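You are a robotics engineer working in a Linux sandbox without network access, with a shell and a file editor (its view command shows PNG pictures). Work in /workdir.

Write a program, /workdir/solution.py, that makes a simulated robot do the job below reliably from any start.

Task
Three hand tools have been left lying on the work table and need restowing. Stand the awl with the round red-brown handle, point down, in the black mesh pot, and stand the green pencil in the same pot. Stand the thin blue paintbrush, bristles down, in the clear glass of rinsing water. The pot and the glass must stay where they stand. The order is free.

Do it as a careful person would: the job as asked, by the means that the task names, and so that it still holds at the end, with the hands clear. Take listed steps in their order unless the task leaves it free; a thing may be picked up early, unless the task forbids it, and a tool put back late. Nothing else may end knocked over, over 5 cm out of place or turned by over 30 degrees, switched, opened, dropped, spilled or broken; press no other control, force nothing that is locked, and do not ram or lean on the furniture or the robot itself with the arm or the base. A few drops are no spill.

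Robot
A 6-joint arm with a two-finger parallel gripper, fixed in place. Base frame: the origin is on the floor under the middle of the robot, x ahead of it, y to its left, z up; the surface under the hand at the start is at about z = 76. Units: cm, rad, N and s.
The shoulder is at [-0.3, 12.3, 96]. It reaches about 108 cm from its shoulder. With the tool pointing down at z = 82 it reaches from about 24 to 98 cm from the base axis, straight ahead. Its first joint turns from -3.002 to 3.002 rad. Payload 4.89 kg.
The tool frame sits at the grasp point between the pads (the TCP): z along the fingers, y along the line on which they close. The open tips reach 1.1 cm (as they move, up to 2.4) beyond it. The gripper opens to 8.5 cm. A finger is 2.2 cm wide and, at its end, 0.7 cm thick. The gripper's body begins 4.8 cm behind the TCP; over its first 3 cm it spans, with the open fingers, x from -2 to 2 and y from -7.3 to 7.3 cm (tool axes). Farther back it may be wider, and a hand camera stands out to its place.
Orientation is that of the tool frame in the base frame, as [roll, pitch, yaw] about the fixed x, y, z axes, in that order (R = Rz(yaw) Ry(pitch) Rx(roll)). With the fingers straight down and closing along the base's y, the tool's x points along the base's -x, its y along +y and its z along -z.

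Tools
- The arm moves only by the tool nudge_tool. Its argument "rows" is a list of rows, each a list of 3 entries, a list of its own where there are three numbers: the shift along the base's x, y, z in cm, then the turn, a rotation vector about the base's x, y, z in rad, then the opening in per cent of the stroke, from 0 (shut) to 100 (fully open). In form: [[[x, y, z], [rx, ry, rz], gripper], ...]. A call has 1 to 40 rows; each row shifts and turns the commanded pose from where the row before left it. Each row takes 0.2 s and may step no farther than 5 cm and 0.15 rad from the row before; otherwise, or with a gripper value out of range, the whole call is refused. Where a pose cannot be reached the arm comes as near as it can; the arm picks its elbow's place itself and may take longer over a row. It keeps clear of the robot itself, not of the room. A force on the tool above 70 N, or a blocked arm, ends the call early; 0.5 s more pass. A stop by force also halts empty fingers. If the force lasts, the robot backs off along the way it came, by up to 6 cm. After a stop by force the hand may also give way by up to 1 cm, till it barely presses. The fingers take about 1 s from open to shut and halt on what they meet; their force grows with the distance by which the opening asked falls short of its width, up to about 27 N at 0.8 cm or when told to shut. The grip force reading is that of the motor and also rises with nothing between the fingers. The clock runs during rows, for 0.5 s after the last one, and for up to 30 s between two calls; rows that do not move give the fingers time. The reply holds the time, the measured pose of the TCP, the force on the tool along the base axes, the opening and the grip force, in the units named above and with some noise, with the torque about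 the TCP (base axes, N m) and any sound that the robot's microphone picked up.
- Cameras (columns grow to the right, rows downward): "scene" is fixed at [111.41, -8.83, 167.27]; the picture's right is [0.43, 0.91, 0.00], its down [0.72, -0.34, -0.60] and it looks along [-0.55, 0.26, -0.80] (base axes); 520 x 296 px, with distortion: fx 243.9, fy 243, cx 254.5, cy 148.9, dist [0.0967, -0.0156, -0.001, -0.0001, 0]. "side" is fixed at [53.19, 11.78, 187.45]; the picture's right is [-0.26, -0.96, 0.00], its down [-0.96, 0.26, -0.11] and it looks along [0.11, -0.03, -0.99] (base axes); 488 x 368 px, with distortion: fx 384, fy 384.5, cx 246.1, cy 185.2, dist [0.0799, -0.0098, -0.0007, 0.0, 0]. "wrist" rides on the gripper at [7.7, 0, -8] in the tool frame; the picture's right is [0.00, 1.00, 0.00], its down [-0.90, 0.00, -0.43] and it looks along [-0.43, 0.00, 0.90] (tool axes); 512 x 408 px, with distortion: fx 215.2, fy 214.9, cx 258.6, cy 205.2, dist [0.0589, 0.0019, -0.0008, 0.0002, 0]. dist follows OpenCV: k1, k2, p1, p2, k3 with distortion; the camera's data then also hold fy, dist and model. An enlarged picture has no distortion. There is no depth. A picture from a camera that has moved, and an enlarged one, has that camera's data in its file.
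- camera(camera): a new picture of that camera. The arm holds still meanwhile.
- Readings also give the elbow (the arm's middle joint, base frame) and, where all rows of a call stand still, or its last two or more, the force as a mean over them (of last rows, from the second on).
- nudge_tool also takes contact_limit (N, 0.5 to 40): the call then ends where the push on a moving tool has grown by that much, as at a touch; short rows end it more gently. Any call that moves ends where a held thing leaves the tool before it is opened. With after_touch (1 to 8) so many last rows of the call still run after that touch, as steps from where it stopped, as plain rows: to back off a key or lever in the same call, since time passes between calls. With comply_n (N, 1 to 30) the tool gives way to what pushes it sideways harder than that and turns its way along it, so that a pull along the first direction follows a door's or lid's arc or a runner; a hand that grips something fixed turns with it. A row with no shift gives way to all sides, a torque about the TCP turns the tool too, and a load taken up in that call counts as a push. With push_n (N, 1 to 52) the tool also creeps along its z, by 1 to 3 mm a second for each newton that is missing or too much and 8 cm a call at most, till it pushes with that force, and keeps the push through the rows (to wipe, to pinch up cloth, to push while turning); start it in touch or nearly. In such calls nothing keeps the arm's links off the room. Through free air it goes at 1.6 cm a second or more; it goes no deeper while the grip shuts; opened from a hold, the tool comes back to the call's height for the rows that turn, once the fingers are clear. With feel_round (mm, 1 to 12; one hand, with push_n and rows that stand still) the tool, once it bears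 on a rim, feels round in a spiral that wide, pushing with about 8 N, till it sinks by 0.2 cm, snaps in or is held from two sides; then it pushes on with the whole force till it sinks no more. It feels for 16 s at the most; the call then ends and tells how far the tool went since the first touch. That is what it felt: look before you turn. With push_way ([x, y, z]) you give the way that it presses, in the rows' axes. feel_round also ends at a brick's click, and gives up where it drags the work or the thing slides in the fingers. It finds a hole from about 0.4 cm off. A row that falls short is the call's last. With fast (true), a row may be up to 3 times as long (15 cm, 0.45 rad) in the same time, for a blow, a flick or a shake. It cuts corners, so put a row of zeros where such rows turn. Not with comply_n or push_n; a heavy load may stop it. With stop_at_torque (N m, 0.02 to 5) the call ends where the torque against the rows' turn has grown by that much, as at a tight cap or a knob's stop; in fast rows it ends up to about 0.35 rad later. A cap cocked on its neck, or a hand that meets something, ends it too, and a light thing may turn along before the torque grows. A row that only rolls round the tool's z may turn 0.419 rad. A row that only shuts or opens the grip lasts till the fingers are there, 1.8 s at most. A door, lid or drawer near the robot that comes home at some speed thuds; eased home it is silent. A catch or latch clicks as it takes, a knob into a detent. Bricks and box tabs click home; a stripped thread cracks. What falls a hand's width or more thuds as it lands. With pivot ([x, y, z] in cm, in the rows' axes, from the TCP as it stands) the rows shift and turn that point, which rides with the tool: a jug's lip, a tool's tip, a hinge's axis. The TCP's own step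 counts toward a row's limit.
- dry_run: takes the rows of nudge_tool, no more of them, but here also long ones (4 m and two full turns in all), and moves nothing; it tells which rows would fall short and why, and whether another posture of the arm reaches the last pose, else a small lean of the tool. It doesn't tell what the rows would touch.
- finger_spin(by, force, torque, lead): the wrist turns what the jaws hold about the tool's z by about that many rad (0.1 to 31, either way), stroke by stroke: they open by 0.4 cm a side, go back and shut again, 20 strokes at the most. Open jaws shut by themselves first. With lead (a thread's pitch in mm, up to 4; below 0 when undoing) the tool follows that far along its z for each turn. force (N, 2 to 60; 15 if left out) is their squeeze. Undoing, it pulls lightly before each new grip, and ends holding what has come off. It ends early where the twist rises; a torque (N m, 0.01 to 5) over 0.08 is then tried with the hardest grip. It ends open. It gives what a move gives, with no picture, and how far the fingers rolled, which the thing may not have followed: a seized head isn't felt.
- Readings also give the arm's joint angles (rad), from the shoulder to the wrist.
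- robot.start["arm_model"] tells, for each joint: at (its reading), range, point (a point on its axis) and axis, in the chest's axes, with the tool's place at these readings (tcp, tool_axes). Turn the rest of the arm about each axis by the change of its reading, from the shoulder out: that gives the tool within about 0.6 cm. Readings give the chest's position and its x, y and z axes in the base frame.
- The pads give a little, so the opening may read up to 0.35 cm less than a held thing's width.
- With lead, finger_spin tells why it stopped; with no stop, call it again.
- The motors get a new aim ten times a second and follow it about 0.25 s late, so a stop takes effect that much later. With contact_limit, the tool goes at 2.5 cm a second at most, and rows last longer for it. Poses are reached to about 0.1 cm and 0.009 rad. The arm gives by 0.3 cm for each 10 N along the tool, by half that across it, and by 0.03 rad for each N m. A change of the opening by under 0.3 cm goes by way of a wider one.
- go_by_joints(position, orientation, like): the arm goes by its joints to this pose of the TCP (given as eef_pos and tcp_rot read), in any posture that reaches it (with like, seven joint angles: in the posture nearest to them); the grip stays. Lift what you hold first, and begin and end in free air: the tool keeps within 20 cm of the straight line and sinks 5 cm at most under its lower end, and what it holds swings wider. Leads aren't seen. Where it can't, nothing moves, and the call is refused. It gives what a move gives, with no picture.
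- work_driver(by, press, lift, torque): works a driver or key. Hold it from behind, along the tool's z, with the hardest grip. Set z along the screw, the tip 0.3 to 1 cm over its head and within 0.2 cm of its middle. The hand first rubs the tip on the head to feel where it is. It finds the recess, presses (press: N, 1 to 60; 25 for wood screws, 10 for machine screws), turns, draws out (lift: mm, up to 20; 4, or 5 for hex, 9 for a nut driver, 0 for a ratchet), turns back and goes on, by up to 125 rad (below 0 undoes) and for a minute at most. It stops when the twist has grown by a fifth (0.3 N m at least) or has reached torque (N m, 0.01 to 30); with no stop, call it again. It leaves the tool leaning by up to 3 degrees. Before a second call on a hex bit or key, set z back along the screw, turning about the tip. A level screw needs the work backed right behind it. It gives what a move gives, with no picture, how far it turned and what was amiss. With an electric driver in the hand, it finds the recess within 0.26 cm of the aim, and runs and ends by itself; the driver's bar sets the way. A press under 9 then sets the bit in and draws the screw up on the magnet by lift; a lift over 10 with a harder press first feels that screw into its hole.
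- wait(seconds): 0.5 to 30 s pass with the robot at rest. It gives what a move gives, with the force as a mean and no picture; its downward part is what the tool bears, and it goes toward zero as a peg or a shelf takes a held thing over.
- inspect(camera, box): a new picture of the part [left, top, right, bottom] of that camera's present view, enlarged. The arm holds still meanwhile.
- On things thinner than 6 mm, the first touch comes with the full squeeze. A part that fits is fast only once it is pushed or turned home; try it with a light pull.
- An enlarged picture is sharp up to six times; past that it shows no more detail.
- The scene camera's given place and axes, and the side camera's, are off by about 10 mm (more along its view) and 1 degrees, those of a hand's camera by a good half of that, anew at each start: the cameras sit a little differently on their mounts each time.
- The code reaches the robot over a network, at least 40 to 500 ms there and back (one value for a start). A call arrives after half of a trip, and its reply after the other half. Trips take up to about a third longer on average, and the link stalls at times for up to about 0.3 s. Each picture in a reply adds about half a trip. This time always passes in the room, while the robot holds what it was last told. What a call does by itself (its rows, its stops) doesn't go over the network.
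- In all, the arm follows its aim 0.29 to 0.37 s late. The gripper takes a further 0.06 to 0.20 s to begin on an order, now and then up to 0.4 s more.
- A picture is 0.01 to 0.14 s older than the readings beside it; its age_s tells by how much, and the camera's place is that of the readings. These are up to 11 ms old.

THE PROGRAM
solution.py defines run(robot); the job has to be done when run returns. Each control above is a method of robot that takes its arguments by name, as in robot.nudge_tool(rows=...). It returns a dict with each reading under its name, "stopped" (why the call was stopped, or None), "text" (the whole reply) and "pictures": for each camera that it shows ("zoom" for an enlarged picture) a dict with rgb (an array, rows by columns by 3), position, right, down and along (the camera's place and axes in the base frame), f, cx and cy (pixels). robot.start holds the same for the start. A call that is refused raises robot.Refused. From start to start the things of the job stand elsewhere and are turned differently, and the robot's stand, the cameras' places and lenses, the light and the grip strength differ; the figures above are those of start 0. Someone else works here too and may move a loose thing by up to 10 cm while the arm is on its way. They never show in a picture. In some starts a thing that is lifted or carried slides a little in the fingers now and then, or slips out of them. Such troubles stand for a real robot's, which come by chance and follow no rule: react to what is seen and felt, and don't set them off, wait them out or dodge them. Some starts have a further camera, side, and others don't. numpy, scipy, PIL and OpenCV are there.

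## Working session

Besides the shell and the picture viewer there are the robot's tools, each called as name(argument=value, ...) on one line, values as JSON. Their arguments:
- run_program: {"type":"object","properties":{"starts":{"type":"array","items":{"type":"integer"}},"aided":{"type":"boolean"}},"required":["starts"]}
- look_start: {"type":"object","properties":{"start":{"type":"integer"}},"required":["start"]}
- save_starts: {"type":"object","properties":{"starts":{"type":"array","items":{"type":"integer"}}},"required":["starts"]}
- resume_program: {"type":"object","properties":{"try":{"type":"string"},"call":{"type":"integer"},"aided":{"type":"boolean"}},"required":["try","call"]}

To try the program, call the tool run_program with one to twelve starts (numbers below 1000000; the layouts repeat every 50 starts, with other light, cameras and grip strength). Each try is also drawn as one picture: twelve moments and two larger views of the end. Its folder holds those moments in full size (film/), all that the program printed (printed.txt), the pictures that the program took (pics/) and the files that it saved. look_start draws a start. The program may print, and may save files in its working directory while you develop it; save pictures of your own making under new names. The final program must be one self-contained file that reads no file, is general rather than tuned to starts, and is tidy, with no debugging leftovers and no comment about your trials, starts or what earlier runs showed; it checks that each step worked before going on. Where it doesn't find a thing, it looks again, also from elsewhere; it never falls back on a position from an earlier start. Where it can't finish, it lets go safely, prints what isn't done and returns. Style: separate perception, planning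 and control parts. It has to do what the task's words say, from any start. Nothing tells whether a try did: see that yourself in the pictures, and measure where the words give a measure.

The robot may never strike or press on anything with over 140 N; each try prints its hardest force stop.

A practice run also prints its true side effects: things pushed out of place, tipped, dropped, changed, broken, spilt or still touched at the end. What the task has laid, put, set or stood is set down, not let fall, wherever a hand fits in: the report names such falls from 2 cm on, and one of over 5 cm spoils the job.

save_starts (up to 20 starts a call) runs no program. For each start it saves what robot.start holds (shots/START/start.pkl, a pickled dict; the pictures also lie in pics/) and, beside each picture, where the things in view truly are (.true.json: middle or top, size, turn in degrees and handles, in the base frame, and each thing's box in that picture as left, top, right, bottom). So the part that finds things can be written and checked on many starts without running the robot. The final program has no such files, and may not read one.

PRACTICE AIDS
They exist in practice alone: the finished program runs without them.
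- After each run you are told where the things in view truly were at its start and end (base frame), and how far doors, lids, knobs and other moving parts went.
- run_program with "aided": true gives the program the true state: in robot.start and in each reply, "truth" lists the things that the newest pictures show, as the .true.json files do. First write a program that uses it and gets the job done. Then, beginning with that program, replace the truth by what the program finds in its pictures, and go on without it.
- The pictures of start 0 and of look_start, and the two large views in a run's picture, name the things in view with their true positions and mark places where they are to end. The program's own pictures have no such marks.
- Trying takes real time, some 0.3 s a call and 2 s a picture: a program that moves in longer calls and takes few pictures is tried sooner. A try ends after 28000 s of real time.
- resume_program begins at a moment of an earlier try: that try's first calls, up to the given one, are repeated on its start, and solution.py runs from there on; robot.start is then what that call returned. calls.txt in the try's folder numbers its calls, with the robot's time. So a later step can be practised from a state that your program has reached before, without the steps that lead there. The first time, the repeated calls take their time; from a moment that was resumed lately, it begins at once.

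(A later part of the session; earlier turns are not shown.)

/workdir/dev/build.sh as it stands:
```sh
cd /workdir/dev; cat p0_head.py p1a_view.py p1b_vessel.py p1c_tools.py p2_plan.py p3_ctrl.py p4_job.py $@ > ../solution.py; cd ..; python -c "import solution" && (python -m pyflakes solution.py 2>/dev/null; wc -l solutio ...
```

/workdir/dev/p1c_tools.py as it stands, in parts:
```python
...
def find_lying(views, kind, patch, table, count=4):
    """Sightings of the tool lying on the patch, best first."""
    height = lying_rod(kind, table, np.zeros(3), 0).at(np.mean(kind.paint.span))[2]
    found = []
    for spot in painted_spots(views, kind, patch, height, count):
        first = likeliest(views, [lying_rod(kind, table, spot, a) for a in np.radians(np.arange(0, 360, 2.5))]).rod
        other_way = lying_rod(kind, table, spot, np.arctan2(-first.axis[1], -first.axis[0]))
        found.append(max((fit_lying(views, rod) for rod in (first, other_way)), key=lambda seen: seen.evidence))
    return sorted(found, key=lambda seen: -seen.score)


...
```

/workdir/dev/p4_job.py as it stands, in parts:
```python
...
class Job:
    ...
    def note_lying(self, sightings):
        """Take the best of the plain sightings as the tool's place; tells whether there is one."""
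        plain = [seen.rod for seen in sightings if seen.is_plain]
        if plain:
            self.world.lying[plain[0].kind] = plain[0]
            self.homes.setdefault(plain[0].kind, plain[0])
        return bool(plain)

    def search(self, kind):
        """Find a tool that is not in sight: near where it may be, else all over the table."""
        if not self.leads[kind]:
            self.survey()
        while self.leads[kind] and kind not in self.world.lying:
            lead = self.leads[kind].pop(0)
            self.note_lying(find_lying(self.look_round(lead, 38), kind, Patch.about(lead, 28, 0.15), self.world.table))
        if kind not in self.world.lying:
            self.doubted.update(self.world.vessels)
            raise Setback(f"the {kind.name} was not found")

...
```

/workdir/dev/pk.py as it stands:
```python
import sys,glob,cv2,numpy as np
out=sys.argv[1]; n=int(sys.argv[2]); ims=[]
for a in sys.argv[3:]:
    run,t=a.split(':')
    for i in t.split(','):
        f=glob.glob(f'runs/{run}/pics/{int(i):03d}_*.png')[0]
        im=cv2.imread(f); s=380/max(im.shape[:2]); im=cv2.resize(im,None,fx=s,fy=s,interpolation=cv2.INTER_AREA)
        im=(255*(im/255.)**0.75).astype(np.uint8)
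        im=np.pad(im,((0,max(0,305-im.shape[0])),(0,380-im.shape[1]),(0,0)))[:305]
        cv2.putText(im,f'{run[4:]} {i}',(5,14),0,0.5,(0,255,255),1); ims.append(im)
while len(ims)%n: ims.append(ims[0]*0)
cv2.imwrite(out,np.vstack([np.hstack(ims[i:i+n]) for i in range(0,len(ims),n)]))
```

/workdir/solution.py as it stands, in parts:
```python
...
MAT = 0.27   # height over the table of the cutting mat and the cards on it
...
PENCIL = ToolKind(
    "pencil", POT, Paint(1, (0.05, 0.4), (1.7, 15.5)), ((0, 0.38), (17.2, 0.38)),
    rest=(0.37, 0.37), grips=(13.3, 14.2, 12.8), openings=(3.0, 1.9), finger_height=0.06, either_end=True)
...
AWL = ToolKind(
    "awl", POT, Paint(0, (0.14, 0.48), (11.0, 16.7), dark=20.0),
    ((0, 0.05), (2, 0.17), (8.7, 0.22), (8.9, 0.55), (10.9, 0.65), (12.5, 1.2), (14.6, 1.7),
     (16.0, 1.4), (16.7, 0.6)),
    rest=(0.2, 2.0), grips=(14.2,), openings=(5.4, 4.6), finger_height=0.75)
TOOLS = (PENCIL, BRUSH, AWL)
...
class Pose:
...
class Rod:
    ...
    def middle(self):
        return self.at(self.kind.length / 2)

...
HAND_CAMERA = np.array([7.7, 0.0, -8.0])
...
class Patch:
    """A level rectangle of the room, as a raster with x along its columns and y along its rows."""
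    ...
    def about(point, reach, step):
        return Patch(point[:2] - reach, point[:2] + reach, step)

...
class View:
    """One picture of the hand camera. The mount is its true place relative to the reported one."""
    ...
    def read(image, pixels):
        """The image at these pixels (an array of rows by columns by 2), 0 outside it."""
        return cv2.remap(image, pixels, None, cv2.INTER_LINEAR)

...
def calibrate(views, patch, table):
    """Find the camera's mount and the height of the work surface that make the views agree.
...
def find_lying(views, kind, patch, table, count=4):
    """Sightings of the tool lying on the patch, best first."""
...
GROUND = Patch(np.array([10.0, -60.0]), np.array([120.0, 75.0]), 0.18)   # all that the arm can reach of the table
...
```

```bash
cd /workdir; cat dev/p0_head.py; sed -n 1,175p dev/p1a_view.py; cat runs/020_start20/pics/003_wrist.json; grep -n "class Eyes" -A45 dev/p3_ctrl.py; cat dev/t_log.py; ls runs | tr '\n' ' '
```

```text
"""Stand the pencil and the awl in the mesh pot, and the paintbrush in the rinsing glass.

Lengths are in cm and angles in rad, in the robot's base frame unless a name says otherwise.
Parts: things and geometry, perception, planning, control, and the job that ties them together.
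"""
from dataclasses import dataclass, field, replace
from itertools import combinations, product, takewhile

import cv2
import numpy as np
from scipy import ndimage
from scipy.optimize import least_squares
from scipy.spatial.transform import Rotation

# ======================================================================================
# Things and geometry
# ======================================================================================

UP = np.array([0.0, 0.0, 1.0])
NOMINAL_TABLE = 76.0
MAT = 0.27   # height over the table of the cutting mat and the cards on it


@dataclass(frozen=True)
class VesselKind:
    name: str
    radius: float         # outside, at the rim
    bore: float           # inside, at the rim
    floor_radius: float   # inside, at the floor
    floor: float          # height of the inner floor
    rim: float            # height of the rim's middle
    height: float


@dataclass(frozen=True)
class Paint:
    channel: int          # the colour that outweighs the other two
    excess: tuple         # by how much (log ratio) where it begins to count, and where it counts fully
    span: tuple           # stations between which the tool has it
    dark: float = 5.0     # pixel value under which a tint means little


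@dataclass(frozen=True)
class ToolKind:
    """A station is a distance from the tip, the end that goes down."""
    name: str
    vessel: VesselKind
    paint: Paint
    outline: tuple        # (station, radius) pairs
    rest: tuple           # heights of the two ends of its axis when it lies
    grips: tuple          # stations at which it may be held, best first
    openings: tuple       # finger gaps for reaching round it, best first
    finger_height: float  # of the finger tips over the table when they shut
    either_end: bool = False

    @property
    def length(self):
        return self.outline[-1][0]

    @property
    def is_thin(self):
        return self.radius(self.grips[0]) < 1

    def radius(self, station):
        return np.interp(station, *zip(*self.outline))


POT = VesselKind("mesh pot", 4.0, 3.65, 3.6, 0.45, 9.62, 9.8)
GLASS = VesselKind("glass", 3.95, 3.65, 3.1, 1.1, 9.15, 9.2)
PENCIL = ToolKind(
    "pencil", POT, Paint(1, (0.05, 0.4), (1.7, 15.5)), ((0, 0.38), (17.2, 0.38)),
    rest=(0.37, 0.37), grips=(13.3, 14.2, 12.8), openings=(3.0, 1.9), finger_height=0.06, either_end=True)
BRUSH = ToolKind(
    "paintbrush", GLASS, Paint(2, (0.02, 0.28), (5.9, 22.5)),
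    ((0, 0.15), (2, 0.42), (6, 0.38), (9, 0.47), (13, 0.42), (22.5, 0.17)),
    rest=(0.47, 0.47), grips=(12.0, 13.2, 11.4, 15.0, 17.5), openings=(3.0, 1.9), finger_height=0.06)
AWL = ToolKind(
    "awl", POT, Paint(0, (0.14, 0.48), (11.0, 16.7), dark=20.0),
    ((0, 0.05), (2, 0.17), (8.7, 0.22), (8.9, 0.55), (10.9, 0.65), (12.5, 1.2), (14.6, 1.7),
     (16.0, 1.4), (16.7, 0.6)),
    rest=(0.2, 2.0), grips=(14.2,), openings=(5.4, 4.6), finger_height=0.75)
TOOLS = (PENCIL, BRUSH, AWL)


def unit(v):
    return v / np.linalg.norm(v, axis=-1, keepdims=True)


def level(v):
    return v * (1, 1, 0)


def distance(a, b):
    return np.linalg.norm(a - b, axis=-1)


def heading(azimuth):
    return np.array([np.cos(azimuth), np.sin(azimuth), 0.0])


def ramp(value, low, high):
    return np.clip((value - low) / (high - low), 0, 1)


def turn(rotvec):
    return Rotation.from_rotvec(rotvec).as_matrix()


def rotvec(matrix):
    return Rotation.from_matrix(matrix).as_rotvec()


@dataclass
class Pose:
    pos: np.ndarray
    rot: np.ndarray

    def apply(self, points):
        return np.asarray(points) @ self.rot.T + self.pos

    def inverse(self):
        return Pose(-self.rot.T @ self.pos, self.rot.T)

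    def shifted(self, shift):
        return Pose(self.pos + shift, self.rot)

    def is_near(self, other, shift, angle):
        return distance(self.pos, other.pos) < shift and np.trace(self.rot @ other.rot.T) > 1 + 2 * np.cos(angle)


def hand_axes(azimuth, tilt=0.0):
    """Tool axes with the camera toward the azimuth and the fingers tilted from plumb that way."""
    z = np.sin(tilt) * heading(azimuth) - np.cos(tilt) * UP
    x = np.cos(tilt) * heading(azimuth) + np.sin(tilt) * UP
    return np.column_stack([x, np.cross(z, x), z])


@dataclass
class Rod:
    """Where a tool is: its tip, and the unit vector from there to its other end."""
    kind: ToolKind
    tip: np.ndarray
    axis: np.ndarray

    def at(self, station):
        return self.tip + np.multiply.outer(station, self.axis)

    @property
    def middle(self):
        return self.at(self.kind.length / 2)

    def reversed(self):
        return Rod(self.kind, self.at(self.kind.length), -self.axis)

    def shifted(self, shift):
        return Rod(self.kind, self.tip + shift, self.axis)

    def swung(self, station, angle):
        axis = turn(angle * UP) @ self.axis
        return Rod(self.kind, self.at(station) - station * axis, axis)

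    def moved(self, pose):
        return Rod(self.kind, pose.apply(self.tip), pose.rot @ self.axis)

    def spheres(self):
        stations = np.linspace(0, self.kind.length, 24)
        return np.column_stack([self.at(stations), self.kind.radius(stations)])


@dataclass
class Edge:
    """The table's near edge."""
    normal: np.ndarray   # onto the table
    offset: float

    def inland(self, point):
        return point @ self.normal - self.offset


@dataclass
class World:
    """What is known of the table: vessels by their foot's middle, and tools.

    A tool that stands in a vessel or leans on one stays an obstacle there till it is seen to be elsewhere.
    """
    table: float = NOMINAL_TABLE
    edge: Edge = None
    vessels: dict = field(default_factory=dict)
    lying: dict = field(default_factory=dict)
    standing: dict = field(default_factory=dict)


STROKE = 8.5
PAD_HALF_WIDTH = 1.1
HAND_CAMERA = np.array([7.7, 0.0, -8.0])


def finger_reach(width):
    """How far the finger tips stand beyond the TCP at this opening."""
    return np.interp(width, (0.0, 3.0, 5.1, 7.0, STROKE), (2.4, 2.35, 2.1, 1.65, 1.1))


def hand_spheres(width):
    """The hand as spheres (x, y, z, radius) in the tool frame: finger ends, and the rest."""
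    pad, end = width / 2 + 0.35, finger_reach(width) - 0.45
    fingers = [(x, side * pad, z, 0.55) for side in (-1, 1) for x in (-0.65, 0.65)
               for z in (end, end - 1.2, end - 2.4)]
    body = [(0, side * y, z, r) for side in (-1, 1) for y, z, r in
            ((pad + 0.9, end - 3.8, 1.5), (pad / 2 + 3.2, -3.6, 1.6), (5.0, -6.0, 1.9), (2.0, -6.0, 2.2))]
    body += [(0, 0, z, 4.6) for z in (-10, -13.5, -17, -20.5, -24, -27)]
    body += [(8.4, 0, -9.4, 2.8), (5.5, 0, -11.5, 2.0)]
    return np.array(fingers), np.array(body)


class Setback(Exception):
    """A step did not work; the job recovers and tries again."""


# ======================================================================================
# Perception: pictures and the hand camera's mount
# ======================================================================================

@dataclass
class Patch:
    """A level rectangle of the room, as a raster with x along its columns and y along its rows."""
    low: np.ndarray
    high: np.ndarray
    step: float

    @staticmethod
    def about(point, reach, step):
        return Patch(point[:2] - reach, point[:2] + reach, step)

    def points(self, height):
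        x, y = np.meshgrid(*(np.arange(a, b, self.step, dtype=np.float32) for a, b in zip(self.low, self.high)))
        return np.dstack([x, y, np.full_like(x, height)])

    def place(self, cells, height):
        xy = self.low + self.step * np.asarray(cells, float)
        return np.concatenate([xy, np.full(xy.shape[:-1] + (1,), height)], axis=-1)


class View:
    """One picture of the hand camera. The mount is its true place relative to the reported one."""

    def __init__(self, picture, hand, width, mount):
        self.rgb = np.asarray(picture["rgb"], np.float32)
        axes = np.column_stack([picture["right"], picture["down"], picture["along"]])
        self.reported = Pose(np.asarray(picture["position"], float), Rotation.from_matrix(axes).as_matrix())
        self.focal = np.array([picture["f"], picture.get("fy", picture["f"])])
        self.centre = np.array([picture["cx"], picture["cy"]])
        self.distortion = np.asarray(picture.get("dist", np.zeros(5)), float)
        self.hand, self.width = hand, width
        self.tone, self._painted = np.log(self.rgb + 5), {}
        self.set_mount(mount)

    def set_mount(self, mount):
        self.camera = self.camera_with(mount)
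        self.free = self._free_of_hand()

    def camera_with(self, mount):
        return Pose(self.reported.apply(mount[:3]), self.reported.rot @ turn(mount[3:]))

    def _free_of_hand(self):
        """1 where the picture shows the room, 0 where the fingers may be in the way."""
        free = np.ones(self.rgb.shape[:2], np.uint8)
        inner, end = self.width / 2 - 0.1, finger_reach(self.width) + 0.2
        for side in (-1, 1):
            pad = [(x, y, z) for x in (-1.3, 1.3) for y in (inner, inner + 1.7) for z in (end, end - 4.2)]
            link = [(x, y, z) for x in (-2.2, 2.2) for y, z in
                    ((inner, end - 3.6), (inner + 3.6, end - 3.4), (7.5, -5.5), (min(inner, 1.0), -5.5))]
            palm = [(x, y, z) for x in (-3.0, 3.0) for y in (0, 7.5) for z in (-4.7, -6.0)]
            for part in (pad, link, palm):
                corners = self.project(self.hand.apply(np.array(part) * (1, side, 1)), limit=False)
                cv2.fillConvexPoly(free, cv2.convexHull(corners.astype(np.int32)), 0)
        return free.astype(np.float32)

    def project(self, points, limit=True):
        """Pixels of the points; those far outside the view are sent off the picture."""
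        local = (points - self.camera.pos) @ self.camera.rot
        depth = np.maximum(local[..., 2], 0.5)
        x, y = local[..., 0] / depth, local[..., 1] / depth
        square = np.minimum(x * x + y * y, 3.0)
        k1, k2, p1, p2, k3 = self.distortion
        radial = 1 + square * (k1 + square * (k2 + square * k3))
        pixels = np.stack([x * radial + 2 * p1 * x * y + p2 * (square + 2 * x * x),
                           y * radial + 2 * p2 * x * y + p1 * (square + 2 * y * y)], axis=-1)
        pixels = pixels * self.focal + self.centre
        if limit:
            pixels[(square >= 3.0) | (local[..., 2] < 0.5)] = -100
        return pixels.astype(np.float32)

    @staticmethod
    def read(image, pixels):
        """The image at these pixels (an array of rows by columns by 2), 0 outside it."""
        return cv2.remap(image, pixels, None, cv2.INTER_LINEAR)

    def level_picture(self, patch, height, image):
        """The image as it would lie on the patch at this height, and where that is valid."""
        points = patch.points(height)
        pixels = self.project(points)
        rays = points - self.camera.pos
        steep = -rays[..., 2] > 0.45 * np.linalg.norm(rays, axis=-1)
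        return self.read(image, pixels), (self.read(self.free, pixels) > 0.99) & steep

    def shade(self):
        """Brightness on a scale on which contrast does not depend on the light."""
        return np.log(self.rgb.mean(axis=2) + 12)

    def painted(self, paint):
        """How much each pixel has this colour: none at 0, plainly from 1 on."""
        if paint not in self._painted:
            tone = np.log(self.rgb + paint.dark)
            excess = tone[..., paint.channel] - np.delete(tone, paint.channel, axis=2).max(axis=2)
            low, high = paint.excess
            self._painted[paint] = np.clip((blur(excess, 0.6) - low) / (high - low), -0.3, 2.0)
        return self._painted[paint]


def blur(image, sigma):
    return cv2.GaussianBlur(image, (0, 0), sigma)


def gradient(image):
    """As complex numbers: along the columns, and along the rows."""
    return cv2.Sobel(image, cv2.CV_32F, 1, 0) + 1j * cv2.Sobel(image, cv2.CV_32F, 0, 1)


def match_patterns(views, patch, height, reach):
    """Spots of the level surface seen in two views: (view, view, place by one, place by the other)."""
    half, search = 12, int(reach / patch.step) + 1
    flat = []
    for view in views:
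        image, valid = view.level_picture(patch, height, view.rgb.mean(axis=2))
        valid = cv2.erode(valid.astype(np.uint8), np.ones((2 * half + 7,) * 2, np.uint8),
                          borderValue=0, borderType=cv2.BORDER_CONSTANT)
        detail = blur(image, 0.9) - blur(image, 5)
        corners = cv2.goodFeaturesToTrack(np.clip(detail, -25, 25), 260, 0.02, 12, mask=valid, blockSize=9)
        flat.append((detail, valid, [] if corners is None else corners[:, 0].astype(int)))
    matches = []
    for a, b in combinations(range(len(views)), 2):
        for x, y in flat[a][2]:
            span = half + search
            window = flat[b][0][max(y - span, 0):y + span + 1, max(x - span, 0):x + span + 1]
            if not flat[b][1][y, x] or window.shape != (2 * span + 1,) * 2:
                continue
            fit = cv2.matchTemplate(window, flat[a][0][y - half:y + half + 1, x - half:x + half + 1],
                                    cv2.TM_CCOEFF_NORMED)
            _, best, _, (u, v) = cv2.minMaxLoc(fit)
            if best < 0.7 or not (0 < u < 2 * search and 0 < v < 2 * search):
                continue
            shift = np.array([u, v]) - search + [parabola_peak(fit[v, u - 1:u + 2]), parabola_peak(fit[v - 1:v + 2, u])]
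            fit[max(v - 3, 0):v + 4, max(u - 3, 0):u + 4] = 0
            if fit.max() < best - 0.08:
                matches.append((a, b, patch.place((x, y), height), patch.place(shift + (x, y), height)))
    return matches


def parabola_peak(three):
    return 0.5 * (three[0] - three[2]) / min(three[0] - 2 * three[1] + three[2], -1e-9)


def calibrate(views, patch, table):
    """Find the camera's mount and the height of the work surface that make the views agree.

    Returns them with the number of spots that agree.
    """
    state, agreed = np.r_[np.zeros(6), table], 0
    prior, spread = state.copy(), np.array([1, 1, 1, 0.02, 0.02, 0.02, 1.5])
    for reach, scale in ((3.6, 0.5), (1.2, 0.15), (0.7, 0.08)):
        matches = match_patterns(views, patch, state[6], reach)
        if len(matches) < 15:
            break
        index = np.array([match[:2] for match in matches])
        rays = np.array([[(place - views[i].camera.pos) @ views[i].camera.rot
                          for i, place in zip(match[:2], match[2:])] for match in matches])

        def places(guess):
            cameras = [view.camera_with(guess[:6]) for view in views]
            origin = np.array([camera.pos for camera in cameras])[index]
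            way = np.einsum("mkij,mkj->mki", np.array([camera.rot for camera in cameras])[index], rays)
            return origin + way * ((guess[6] - origin[..., 2]) / way[..., 2])[..., None]

        def misfit(guess):
            return np.r_[np.diff(places(guess)[..., :2], axis=1).ravel(), 0.3 * scale * (guess - prior) / spread]

        state = least_squares(misfit, state, loss="cauchy", f_scale=scale, x_scale=spread).x
        seen = places(state)
        agreed = np.sum(distance(seen[:, 0], seen[:, 1]) < 0.15)
        for view in views:
            view.set_mount(state[:6])
    return state[:6], state[6], agreed

{"position": [44.29, 24.23, 119.88], "right": [0.6411, 0.7675, -0.0026], "down": [0.6549, -0.5455, 0.523], "along": [0.4, -0.3369, -0.8523], "f": 215.2, "cx": 258.6, "cy": 205.2, "fy": 214.9, "dist": [0.0589, 0.0019, -0.0008, 0.0002, 0], "model": "radial", "age_s": 0.039}73:class Eyes:
74-    """Takes pictures with the hand camera."""
75-
76-    def __init__(self, robot, hand):
77-        self.robot, self.hand, self.mount = robot, hand, np.zeros(6)
78-
79-    def _view(self, picture):
80-        return View(picture, self.hand.pose, self.hand.width, self.mount)
81-
82-    def look(self):
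83-        return self._view(self.robot.camera(camera="wrist")["pictures"]["wrist"])
84-
85-    def enlarge(self, view, point, reach):
86-        """A picture of what lies within this reach of a point of the present view."""
87-        half = reach * view.focal[0] / distance(point, view.camera.pos)
88-        box = np.clip(view.project(point[None]) + [[-half], [half]], 0, view.rgb.shape[1::-1])
89-        return self._view(self.robot.inspect(camera="wrist", box=box.astype(int).ravel().tolist())["pictures"]["zoom"])
90-
91-


import pickle as _pickle, sys as _sys, time as _time
_run = run
def run(robot):
    log = []; out = open('trace.txt', 'w')
    def pr(*a): print(f"[{state['t']:6.1f}]", *a, file=out, flush=True)
    state = {'t': 0.0, 'reading': robot.start}
    class Proxy:
        Refused = robot.Refused; start = robot.start
        def __getattr__(self, name):
            def call(**kw):
                r = getattr(robot, name)(**kw)
                who = []; f = _sys._getframe(1)
                while f: who.append(f.f_code.co_name); f = f.f_back
                who = [w for w in who if w in Job.__dict__ and w not in ('attempt', 'run', 'stow', 'look_from', 'look_round')]
                if 'would fall short' in r: pr('    DRY', who[:2], r['text'][:200])
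                if 'eef_pos' in r:
                    state['reading'] = r; state['t'] = r['time']
                    pr(name, who[:2], len(kw.get('rows', [])), r['eef_pos'], 'w', r['width'], 'f', r['contact_force'], (r['stopped'] or '')[:60], r.get('sound', ''))
                if r.get('pictures'):
                    log.append((who[-1] + ' ' + who[0] + (' zoom' if name == 'inspect' else ''), r, state['reading'])); pr('PICTURE', len(log) - 1, log[-1][0])
                    for t in r.get('truth', []):
                        if job.held is not None and t['name'].split()[-1] in job.held.kind.name: pr('    TRUTH held', t['name'], t['centre'], 'believed', job.held.moved(job.hand.pose).middle.round(2))
                        if t['name'] in ('tool pot', 'rinsing glass') and t['centre'] != state.get(t['name']): pr('    TRUTH', t['name'], t['centre']); state[t['name']] = t['centre']
                return r
            return call
    g = globals()
    def wrap(name, show):
        f = g[name]
        def h(*a, **k):
            t = _time.process_time(); r = f(*a, **k); pr('   ', name, show(r, *a), f'cpu {_time.process_time() - t:.2f}'); return r
        g[name] = h
    sg = lambda s: f"{s.rod.kind.name} score {s.score:.2f}/{s.colour:.2f} mid {s.rod.middle.round(1)} axis {s.rod.axis.round(2)}"
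    wrap('find_lying', lambda r, *a: [sg(s) for s in r[:2]])
    wrap('find_standing', lambda r, *a: f'ev {r.evidence:.1f} ' + sg(r))
    wrap('find_askew', lambda r, *a: r and f'ev {r.evidence:.1f} ' + sg(r))
    wrap('fit_held', lambda r, v, h: sg(r) + f" tip moved {(r.rod.tip - h.tip).round(2)}")
    wrap('find_rims', lambda r, *a: [(round(s, 2), m.round(2).tolist()) for s, m in r[:3]])
    wrap('rim_is_real', lambda r, *a: r)
    wrap('mesh_texture', lambda r, *a: round(r, 3))
    wrap('rim_in_view', lambda r, *a: round(float(r), 2))
    wrap('calibrate', lambda r, *a: (r[0].round(3), round(r[1], 2), r[2]))
    import builtins
    g['print'] = lambda *a, **k: builtins.print(*a, **k) if k else (pr('>>>', *a), builtins.print(*a) if 'Done' not in str(a[0]) else None)
    job = Job(Proxy())
    try:
        job.run()
    finally:
        _pickle.dump(log, open('log.pkl', 'wb')); _pickle.dump((job.eyes.mount, job.world.table), open('mount.pkl', 'wb'))
002_start0 003_start0 004_start1 005_start0 005_start10 005_start11 005_start15 005_start2 005_start3 005_start4 005_start5 005_start6 005_start7 005_start8 005_start9 006_start0 007_start10 007_start11 007_start15 007_start19 007_start2 007_start3 007_start4 007_start5 007_start6 007_start7 007_start8 007_start9 008_start5 008_start7 009_start5 009_start57 009_start7 010_start2 011_start0 011_start10 011_start11 011_start19 011_start3 011_start4 011_start5 011_start7 012_start0 013_start1 013_start12 013_start13 013_start14 013_start16 013_start17 013_start18 013_start19 013_start4 013_start7 014_start13 014_start15 014_start16 014_start17 014_start18 014_start3 015_start50 015_start51 015_start52 015_start58 016_start16 017_start59 017_start60 017_start63 018_start55 018_start56 018_start61 018_start64 019_start100 019_start102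 019_start104 019_start105 019_start107 019_start109 019_start110 019_start112 019_start113 019_start115 020_start20 020_start21 020_start22 020_start23 020_start24 020_start25 020_start26 020_start27 020_start28 020_start29 
```

```bash
cd /workdir; cat > dev/x20.py <<'E'
import sys,glob,json,numpy as np,cv2
sys.path.insert(0,'/workdir')
from solution import *
def load(run,i,width=8.5,mount=np.zeros(6)):
    f=glob.glob(f'/workdir/runs/{run}/pics/{i:03d}_wrist.png')[0]
    p=json.load(open(f[:-3]+'json')); p['rgb']=cv2.imread(f)[:,:,::-1]
    A=Rotation.from_matrix(np.column_stack([p['right'],p['down'],p['along']])).as_matrix()
    C=Rotation.from_matrix(np.column_stack([[0,1,0],[-0.9,0,-0.43],[-0.43,0,0.9]])).as_matrix()
    R=A@C.T
    return View(p,Pose(np.array(p['position'])-R@HAND_CAMERA,R),width,mount)
def idx(run): return sorted(int(f.split('/')[-1][:3]) for f in glob.glob(f'/workdir/runs/{run}/pics/*_wrist.png'))
sg=lambda s:f"{s.rod.kind.name} sc {s.score:.2f} col {s.colour:.2f} ev {s.evidence:.1f} seen {s.seen:.0f} mid {s.rod.middle.round(1)} az {np.degrees(np.arctan2(s.rod.axis[1],s.rod.axis[0])):.0f}"
if __name__=='__main__':
    run='020_start20'
    views=[load(run,i) for i in idx(run)[1:9]]
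    mount,surf,ag=calibrate(views,GROUND,76+MAT); print(mount.round(3),surf,ag, idx(run)[1:9])
    T=surf-MAT
    for k in TOOLS:
        for s in find_lying(views,k,GROUND,T): print(sg(s))
    print('hover'); v=[load(run,191,5.4,mount)]
    for s in find_lying(v,AWL,GROUND,T): print(sg(s))
    print('search pencil'); v=[load(run,i,8.5,mount) for i in (66,69)]
    for s in find_lying(v,PENCIL,Patch.about(np.array([61.2,2.2,76]),28,.15),T): print(sg(s))
    print('search awl'); v=[load(run,i,8.5,mount) for i in (198,201)]
    for s in find_lying(v,AWL,GROUND,T): print(sg(s))
    print('survey 2'); v=[load(run,i,8.5,mount) for i in (228,231,234,237,240,244,247,250)]
    for s in find_lying(v,AWL,GROUND,T): print(sg(s))
E
python dev/x20.py; python dev/pk.py dev/m1.png 4 020_start20:3,7,10,14,17,21,24,28
```

```text
[ 0.168  0.478 -0.952  0.009  0.002  0.004] 76.311383721199 483 [3, 7, 10, 14, 17, 21, 24, 28]
pencil sc 0.47 col 0.98 ev 48.7 seen 99 mid [60.9  2.3 76.4] az 139
pencil sc 0.41 col 0.90 ev 42.4 seen 99 mid [61.8  1.5 76.4] az -41
pencil sc 0.36 col 0.89 ev 37.2 seen 99 mid [59.7  3.3 76.4] az 139
pencil sc 0.16 col 0.59 ev 17.0 seen 99 mid [64.9 -1.1 76.4] az 140
paintbrush sc 0.53 col 0.98 ev 73.2 seen 132 mid [75.9  2.3 76.5] az 44
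paintbrush sc 0.48 col 0.90 ev 66.5 seen 133 mid [74.9  1.3 76.5] az 45
paintbrush sc 0.45 col 0.90 ev 61.4 seen 130 mid [77.   3.4 76.5] az 45
paintbrush sc 0.34 col 0.68 ev 46.8 seen 132 mid [76.2  2.6 76.5] az -134
awl sc 0.21 col 0.62 ev 4.4 seen 17 mid [77.  62.5 77.1] az -156
awl sc 0.18 col 0.66 ev 11.1 seen 57 mid [90.7 31.7 77.1] az 120
awl sc -0.00 col 0.24 ev -0.2 seen 97 mid [64.8 -0.6 77.1] az -39
awl sc -0.04 col 0.00 ev -1.1 seen 25 mid [69.6 76.  77.1] az -37
hover
awl sc 0.15 col 0.62 ev 1.3 seen 4 mid [90.1 31.6 77.1] az 115
awl sc 0.05 col 0.43 ev 0.5 seen 6 mid [71.  67.7 77.1] az -47
awl sc 0.05 col 0.55 ev 0.7 seen 10 mid [67.6 62.6 77.1] az -41
awl sc 0.02 col 0.27 ev 0.4 seen 11 mid [117.3  49.4  77.1] az 143
search pencil
pencil sc 0.26 col 0.23 ev 9.8 seen 34 mid [62.9 11.  76.4] az 136
pencil sc 0.21 col 0.23 ev 8.1 seen 34 mid [63.6 10.3 76.4] az -44
pencil sc 0.12 col 0.17 ev 4.5 seen 34 mid [61.6 12.2 76.4] az 136
pencil sc 0.08 col 0.23 ev 3.1 seen 34 mid [66.5  7.5 76.4] az 135
search awl
awl sc 0.31 col 0.00 ev 6.4 seen 17 mid [90.8 31.5 77.1] az 120
awl sc -0.05 col 0.18 ev -1.7 seen 34 mid [80.1 76.  77.1] az -84
awl sc -0.05 col 0.28 ev -1.7 seen 31 mid [65.4 59.1 77.1] az 6
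awl sc -0.05 col 0.17 ev -1.9 seen 34 mid [79.8 67.4 77.1] az -150
survey 2
awl sc 0.34 col 0.68 ev 15.6 seen 42 mid [90.7 31.6 77.1] az 120
awl sc 0.16 col 0.53 ev 2.6 seen 12 mid [71.7 65.8 77.1] az -93
awl sc -0.02 col 0.00 ev -0.5 seen 22 mid [14.2 38.2 77.1] az -117
awl sc -0.05 col 0.00 ev -0.6 seen 8 mid [ 9.9 44.7 77.1] az -60
```

View /workdir/dev/m1.png

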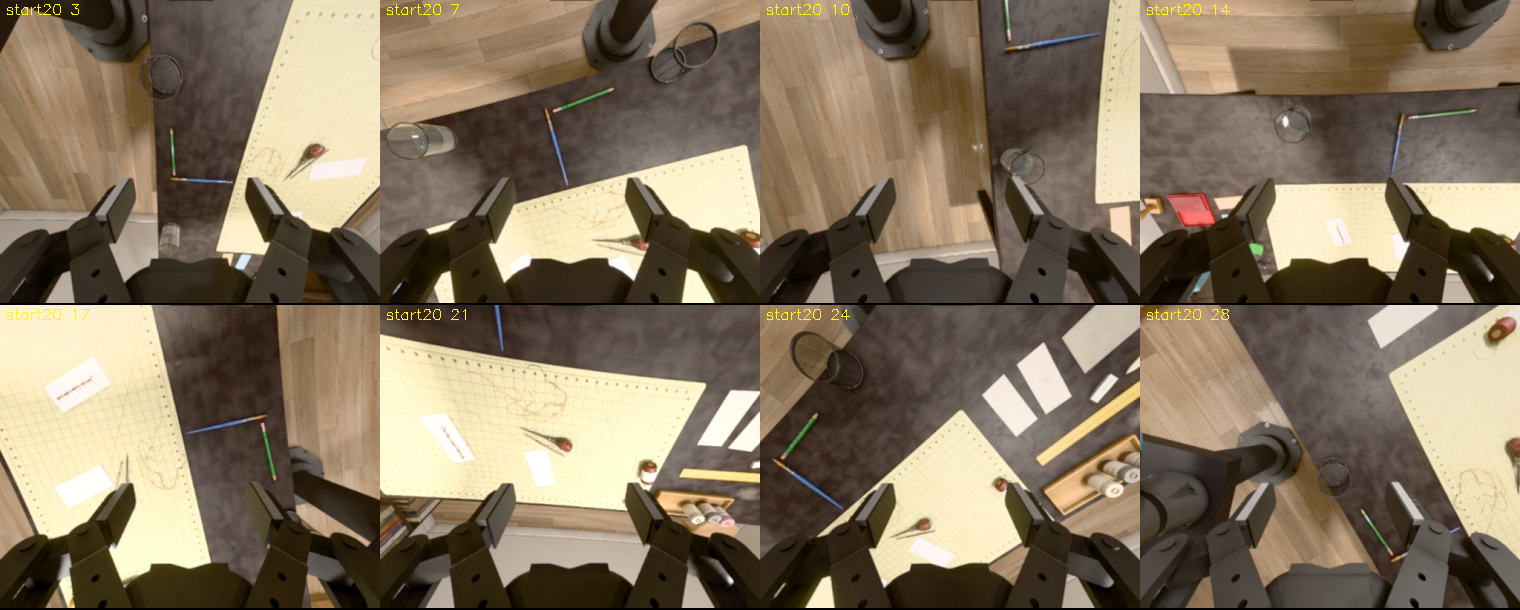

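```bash
cd /workdir; nproc; cat > dev/x21.py <<'E'
import sys,glob,os,pickle
sys.path.insert(0,'/workdir/dev')
from x20 import *
from multiprocessing import Pool
cv2.setNumThreads(1)
def one(run):
    try:
        views=[load(run,i) for i in idx(run)[1:9]]
        mount,surf,ag=calibrate(views,GROUND,76+MAT); T=surf-MAT
        out={}
        for k in TOOLS:
            out[k.name]=[(s.score,s.colour,s.evidence,s.seen,s.rod.middle,s.rod.axis) for s in find_lying(views,k,GROUND,T)]
        return run,mount,T,ag,out
    except Exception as e: return run,None,None,0,str(e)
if __name__=='__main__':
    runs=[r for r in sorted(os.listdir('runs')) if r[:3] in('011','013','014','015','016','017','018','019','020')]
    with Pool(os.cpu_count()) as p: R=p.map(one,runs)
    pickle.dump(R,open('dev/x21.pkl','wb'))
    for run,mount,T,ag,out in R:
        if mount is None: print(run,out); continue
        A=out['awl']; real=[a for a in A if 80<a[4][0]<98 and 24<a[4][1]<39]; fake=[a for a in A if not(80<a[4][0]<98 and 24<a[4][1]<39)]
        f=lambda a:f"{a[0]:5.2f}/{a[1]:.2f} ev {a[2]:5.1f} n {a[3]:3.0f}"
        print(f"{run:13s} ag {ag:3d} awl",f(real[0]) if real else None,'| false',(f(fake[0]),fake[0][4][:2].round()) if fake else None,'| pencil',f(out['pencil'][0]),'| brush',f(out['paintbrush'][0]))
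E
timeout 560 python dev/x21.py
```

```text
2
```

```bash
cd /workdir; export OMP_NUM_THREADS=1 OPENBLAS_NUM_THREADS=1; sed -i "s/    with Pool(os.cpu_count()) as p: R=p.map(one,runs)/    import time; R=[]\n    for r in runs[::-1]:\n        t=time.time(); R.append(one(r)); print(r,round(time.time()-t,1),file=sys.stderr,flush=True)/" dev/x21.py; pkill -f x21.py; (nohup python dev/x21.py > dev/x21.out 2> dev/x21.err &) ; sleep 60; cat dev/x21.err
```

```text
020_start29 28.9
020_start28 29.5
```

```bash
cd /workdir; ps aux --sort=-%cpu | head -6 | cut -c1-170; cat dev/x21.err
```

```text
USER       PID %CPU %MEM    VSZ   RSS TTY      STAT START   TIME COMMAND
root         1  0.7  0.3  67960 13672 ?        S<Ll 15:48   2:45 /process_api --firecracker-init --addr 0.0.0.0:2024 --max-ws-buffer-size 32768 --block-local-connections 
root      6370  0.6  0.0      0     0 ?        I    21:56   0:05 [kdamond.0]
root      6157  0.0  0.0      0     0 ?        I    21:32   0:01 [kworker/1:1-events]
020_start29 28.9
020_start28 29.5
```

```bash
cd /workdir; for i in $(seq 56); do pgrep -f dev/x21.py >/dev/null || break; sleep 10; done; tail -3 dev/x21.err; wc -l dev/x21.err
```

```text
019_start105 31.4
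019_start104 30.7
019_start102 33.2
19 dev/x21.err
```

```bash
cd /workdir; while pgrep -f "python.*dev/x21.py" | grep -qv "^$$\$" && [ ! -s dev/x21.out ]; do sleep 10; done; sleep 2; cat dev/x21.out
```

```text
Still running in the background as job /tmp/bash_jobs.1000/72abab616c2b (pid 6984).
```

```bash
cd /workdir; cat dev/x21.out | sed 's/array//; s/| pencil.*ev/|p/' | cut -c1-125
```

```text
020_start29   ag 832 awl  0.26/0.78 ev  19.3 n  69 | false (' 0.07/0.63 ev   2.9 n  35', ([65., 69.])) |p  73.8 n 132
020_start28   ag 966 awl  0.30/0.61 ev  22.2 n  70 | false (' 0.13/0.52 ev   2.9 n  17', ([77., 63.])) |p  79.4 n 133
020_start27   ag 1750 awl  0.36/0.77 ev  33.8 n  91 | false (' 0.09/0.66 ev   3.8 n  39', ([60., 64.])) |p  83.6 n 143
020_start26   ag 1101 awl  0.37/0.76 ev  34.9 n  91 | false (' 0.04/0.74 ev   2.6 n  55', ([65., 62.])) |p  80.4 n 133
020_start25   ag 1528 awl  0.29/0.73 ev  27.5 n  92 | false (' 0.04/0.59 ev   1.9 n  44', ([63., 60.])) |p  80.3 n 136
020_start24   ag 1207 awl  0.37/0.73 ev  30.5 n  77 | false (' 0.03/0.58 ev   1.6 n  50', ([64., 61.])) |p  66.0 n 116
020_start23   ag 889 awl  0.35/0.73 ev  22.2 n  60 | false (' 0.10/0.61 ev   4.0 n  36', ([74., 62.])) |p  76.2 n 128
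020_start22   ag 1775 awl  0.29/0.78 ev  21.2 n  68 | false (' 0.06/0.62 ev   2.5 n  35', ([65., 69.])) |p  89.9 n 148
020_start21   ag 1023 awl  0.30/0.64 ev  18.6 n  58 | false (' 0.06/0.51 ev   2.0 n  28', ([72., 66.])) |p  80.9 n 133
020_start20   ag 483 awl  0.18/0.66 ev  11.1 n  57 | false (' 0.21/0.62 ev   4.4 n  17', ([77., 62.])) |p  73.2 n 132
019_start115  ag 1861 awl  0.34/0.74 ev  30.6 n  87 | false (' 0.09/0.66 ev   3.8 n  39', ([60., 65.])) |p  79.6 n 143
019_start113  ag 1641 awl  0.37/0.75 ev  32.7 n  84 | false (' 0.04/0.73 ev   2.4 n  53', ([61., 58.])) |p  67.9 n 118
019_start112  ag 1675 awl  0.37/0.74 ev  30.7 n  79 | false (' 0.04/0.65 ev   2.0 n  50', ([61., 58.])) |p  81.9 n 132
019_start110  ag 1372 awl  0.29/0.67 ev  26.3 n  87 | false (' 0.03/0.57 ev   1.2 n  41', ([75., 58.])) |p  72.1 n 117
019_start109  ag 1240 awl  0.37/0.76 ev  34.0 n  89 | false (' 0.04/0.62 ev   2.0 n  42', ([75., 58.])) |p  67.1 n 123
019_start107  ag 1803 awl  0.35/0.78 ev  34.4 n  93 | false (' 0.07/0.62 ev   2.9 n  37', ([60., 64.])) |p  85.9 n 138
019_start105  ag 1559 awl None | false (' 0.38/0.76 ev  27.7 n  69', ([87., 21.])) |p  60.5 n 105
019_start104  ag 1103 awl  0.35/0.68 ev  25.9 n  69 | false (' 0.04/0.76 ev   2.2 n  52', ([77., 55.])) |p  68.9 n 122
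019_start102  ag 2335 awl  0.37/0.75 ev  35.0 n  90 | false (' 0.09/0.81 ev   6.0 n  62', ([61., 58.])) |p  83.3 n 134
019_start100  ag 1415 awl  0.36/0.73 ev  34.3 n  92 | false (' 0.05/0.43 ev   1.8 n  33', ([71., 62.])) |p  73.6 n 123
018_start64   ag 1206 awl  0.29/0.66 ev  21.4 n  68 | false (' 0.02/0.54 ev   0.8 n  34', ([65., 69.])) |p  85.2 n 146
018_start61   ag 1023 awl  0.30/0.73 ev  19.9 n  63 | false (' 0.04/0.52 ev   1.4 n  28', ([75., 63.])) |p  73.4 n 129
018_start56   ag 1622 awl None | false (' 0.37/0.77 ev  28.3 n  72', ([87., 21.])) |p  65.1 n 114
018_start55   ag 1473 awl None | false (' 0.37/0.80 ev  29.6 n  76', ([87., 21.])) |p  69.5 n 115
017_start63   ag 2011 awl  0.39/0.78 ev  35.3 n  86 | false (' 0.09/0.78 ev   5.5 n  57', ([60., 57.])) |p  76.4 n 126
017_start60   ag 1085 awl  0.33/0.73 ev  25.5 n  73 | false (' 0.04/0.52 ev   1.7 n  40', ([73., 59.])) |p  66.5 n 115
017_start59   ag 1782 awl  0.34/0.72 ev  27.3 n  75 | false (' 0.02/0.68 ev   1.3 n  58', ([68., 58.])) |p  73.3 n 127
016_start16   ag 752 awl  0.31/0.75 ev  24.4 n  75 | false (' 0.06/0.48 ev   1.3 n  18', ([73., 66.])) |p  68.0 n 141
015_start58   ag 1788 awl  0.28/0.75 ev  26.6 n  90 | false (' 0.06/0.56 ev   2.6 n  41', ([74., 59.])) |p  74.6 n 146
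015_start52   ag 1246 awl  0.35/0.79 ev  27.9 n  76 | false (' 0.05/0.68 ev   3.2 n  56', ([60., 58.])) |p  74.8 n 121
015_start51   ag 904 awl None | false (' 0.33/0.68 ev  27.2 n  78', ([87., 21.])) |p  71.9 n 127
015_start50   ag 1878 awl  0.37/0.80 ev  35.4 n  91 | false (' 0.09/0.76 ev   4.7 n  50', ([65., 62.])) |p  69.1 n 118
014_start3    ag 2048 awl None | false (' 0.36/0.81 ev  32.9 n  87', ([87., 21.])) |p  72.7 n 123
014_start18   ag 1423 awl  0.29/0.66 ev  23.0 n  75 | false (' 0.01/0.55 ev   0.4 n  34', ([65., 69.])) |p  68.9 n 121
014_start17   ag 1806 awl  0.36/0.70 ev  35.1 n  92 | false (' 0.03/0.71 ev   1.6 n  45', ([65., 61.])) |p  76.6 n 127
014_start16   ag 1041 awl  0.30/0.74 ev  24.0 n  75 | false (' 0.11/0.56 ev   2.9 n  23', ([73., 66.])) |p  74.7 n 150
014_start15   ag 1551 awl  0.35/0.74 ev  32.3 n  88 | false (' 0.08/0.59 ev   3.6 n  39', ([60., 65.])) |p  83.4 n 137
014_start13   ag 1786 awl  0.39/0.77 ev  32.7 n  80 | false (' 0.06/0.62 ev   3.3 n  54', ([60., 57.])) |p  71.0 n 122
013_start7    ag 1074 awl  0.36/0.77 ev  33.5 n  90 | false (' 0.07/0.68 ev   2.9 n  39', ([60., 64.])) |p  75.9 n 130
013_start4    ag 1309 awl  0.30/0.73 ev  25.6 n  82 | false (' 0.03/0.72 ev   1.8 n  53', ([68., 58.])) |p  76.0 n 135
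013_start19   ag 1391 awl  0.26/0.58 ev  24.0 n  88 | false (' 0.05/0.50 ev   2.7 n  48', ([71., 61.])) |p  63.5 n 123
013_start18   ag 1350 awl  0.30/0.67 ev  23.6 n  75 | false (' 0.01/0.56 ev   0.3 n  34', ([65., 69.])) |p  68.6 n 121
013_start17   ag 1778 awl  0.36/0.72 ev  34.9 n  92 | false (' 0.05/0.69 ev   2.2 n  45', ([65., 62.])) |p  76.6 n 128
013_start16   ag 1027 awl  0.30/0.72 ev  24.1 n  76 | false (' 0.10/0.55 ev   2.9 n  24', ([73., 66.])) |p  74.1 n 150
013_start14   ag 792 awl  0.32/0.76 ev  23.6 n  70 | false (' 0.05/0.63 ev   2.1 n  37', ([65., 69.])) |p  85.4 n 147
013_start13   ag 1759 awl  0.38/0.74 ev  32.1 n  79 | false (' 0.05/0.67 ev   3.1 n  54', ([60., 57.])) |p  71.4 n 122
013_start12   ag 1758 awl  0.38/0.78 ev  32.4 n  81 | false (' 0.05/0.71 ev   3.0 n  56', ([60., 57.])) |p  80.0 n 135
013_start1    ag 2328 awl None | false (' 0.37/0.75 ev  31.7 n  81', ([87., 21.])) |p  78.5 n 128
011_start7    ag 1080 awl  0.35/0.75 ev  33.2 n  91 | false (' 0.08/0.65 ev   3.4 n  39', ([60., 64.])) |p  75.9 n 130
011_start5    ag 1917 awl None | false (' 0.37/0.81 ev  29.6 n  76', ([87., 21.])) |p  69.8 n 115
011_start4    ag 1343 awl  0.32/0.73 ev  25.4 n  74 | false (' 0.04/0.73 ev   2.3 n  53', ([68., 58.])) |p  76.0 n 135
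011_start3    ag 2050 awl None | false (' 0.36/0.81 ev  32.9 n  86', ([87., 21.])) |p  72.1 n 122
011_start19   ag 1369 awl  0.27/0.55 ev  25.3 n  88 | false (' 0.04/0.71 ev   2.2 n  56', ([66., 62.])) |p  63.8 n 124
011_start11   ag 992 awl  0.32/0.68 ev  21.8 n  64 | false (' 0.07/0.46 ev   2.0 n  23', ([75., 62.])) |p  70.1 n 119
011_start10   ag 1089 awl  0.28/0.69 ev  25.0 n  86 | false (' 0.03/0.54 ev   1.5 n  39', ([73., 59.])) |p  69.4 n 116
011_start0    ag 1322 awl  0.37/0.73 ev  35.6 n  92 | false (' 0.02/0.59 ev   1.1 n  43', ([63., 60.])) |p  68.5 n 114
```

```bash
cd /workdir; cp -r dev dev_bak3 2>/dev/null; cp solution.py dev_bak3/solution_run020.py; cat dev/ed.py; python - <<'E'
import re
p='dev/p1c_tools.py'; s=open(p).read()
a='    return sorted(found, key=lambda seen: -seen.score)\n'; assert s.count(a)==1
s=s.replace(a,'    return sorted(found, key=lambda seen: -seen.evidence)\n')
a='"""Sightings of the tool lying on the patch, best first."""'; assert s.count(a)==1
s=s.replace(a,'"""Sightings of the tool lying on the patch, the one with the most evidence first."""')
open(p,'w').write(s)
p='dev/p4_job.py'; s=open(p).read()
a=s[s.index('        """Take the best of the plain sightings'):s.index('    def search(self, kind):')]
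s=s.replace(a,'''        """Take the first sighting as the tool's place if it is plain; tells whether it is."""
        if not sightings or not sightings[0].is_plain:
            return False
        rod = sightings[0].rod
        self.world.lying[rod.kind] = rod
        self.homes.setdefault(rod.kind, rod)
        return True

''')
open(p,'w').write(s)
E
sh dev/build.sh; diff dev_bak3/solution_run020.py solution.py; grep -n "find_lying" -B2 runs/019_start100/trace.txt | cut -c1-200 | sed -n 1,24p
```

```text
def sub(path, pairs):
    s=open('/workdir/dev/'+path).read()
    for a,b in pairs:
        assert s.count(a)==1,(path,a,s.count(a)); s=s.replace(a,b)
    open('/workdir/dev/'+path,'w').write(s)
def between(path,a,b):
    s=open('/workdir/dev/'+path).read(); i=s.index(a); return s[i:s.index(b,i) if b else None]
1683 solution.py
633c633
<     """Sightings of the tool lying on the patch, best first."""
---
>     """Sightings of the tool lying on the patch, the one with the most evidence first."""
640c640
<     return sorted(found, key=lambda seen: -seen.score)
---
>     return sorted(found, key=lambda seen: -seen.evidence)
1418,1423c1418,1424
<         """Take the best of the plain sightings as the tool's place; tells whether there is one."""
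<         plain = [seen.rod for seen in sightings if seen.is_plain]
<         if plain:
<             self.world.lying[plain[0].kind] = plain[0]
<             self.homes.setdefault(plain[0].kind, plain[0])
<         return bool(plain)
---
>         """Take the first sighting as the tool's place if it is plain; tells whether it is."""
>         if not sightings or not sightings[0].is_plain:
>             return False
>         rod = sightings[0].rod
>         self.world.lying[rod.kind] = rod
>         self.homes.setdefault(rod.kind, rod)
>         return True
18-[  32.4] PICTURE 7 survey survey
19-[  32.4]     calibrate (array([-0.429,  0.407,  0.874, -0.003,  0.004, -0.018]), np.float64(76.37), np.int64(1378)) cpu 7.22
20:[  32.4]     find_lying ['pencil score 0.61/1.01 mid [58.8 -3.4 76.5] axis [ 0.38 -0.93  0.  ]', 'pencil score 0.51/0.92 mid [58.2 -1.9 76.5] axis [-0.38  0.93  0.  ]'] cpu 4.71
21:[  32.4]     find_lying ['paintbrush score 0.57/1.02 mid [66.1 12.4 76.6] axis [ 0.88 -0.48  0.  ]', 'paintbrush score 0.50/0.94 mid [65.  13.1 76.6] axis [ 0.88 -0.48  0.  ]'] cpu 5.49
22:[  32.4]     find_lying ['awl score 0.35/0.73 mid [87.2 28.2 77.2] axis [-0.5   0.86  0.11]', 'awl score 0.05/0.40 mid [71.4 62.3 77.2] axis [-0.48 -0.87  0.11]'] cpu 4.02
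--
48-[  83.8] nudge_tool ['travel', 'hover_over'] 16 [60.89, -8.39, 90.69] w 2.94 f [0.4, 0.3, -0.2]  
49-[  83.8] PICTURE 14 pick_up hover_over
50:[  83.8]     find_lying ['pencil score 0.51/1.01 mid [58.8 -3.4 76.5] axis [ 0.38 -0.92  0.  ]', 'pencil score 0.39/0.92 mid [59.4 -4.8 76.5] axis [-0.38  0.92  0.  ]'] cpu 0.53
--
96-[ 158.3] nudge_tool ['travel', 'hover_over'] 29 [67.55, 11.67, 90.77] w 3.0 f [-0.1, -1.1, 0.4]  
97-[ 158.3] PICTURE 22 pick_up hover_over
98:[ 158.3]     find_lying ['paintbrush score 0.49/1.04 mid [66.2 12.5 76.6] axis [ 0.88 -0.48  0.  ]', 'paintbrush score 0.41/0.88 mid [64.  13.7 76.6] axis [ 0.88 -0.48  0.  ]'] cpu 0.56
--
142-[ 227.0] nudge_tool ['travel', 'hover_over'] 32 [83.87, 33.7, 91.36] w 5.44 f [-0.4, 0.9, 0.2]  
143-[ 227.0] PICTURE 30 pick_up hover_over
144:[ 227.0]     find_lying ['awl score 0.35/0.84 mid [87.3 28.1 77.2] axis [-0.49  0.86  0.11]', 'awl score -0.06/0.12 mid [76.2 13.4 77.2] axis [ 0.49 -0.86  0.11]'] cpu 0.78
```

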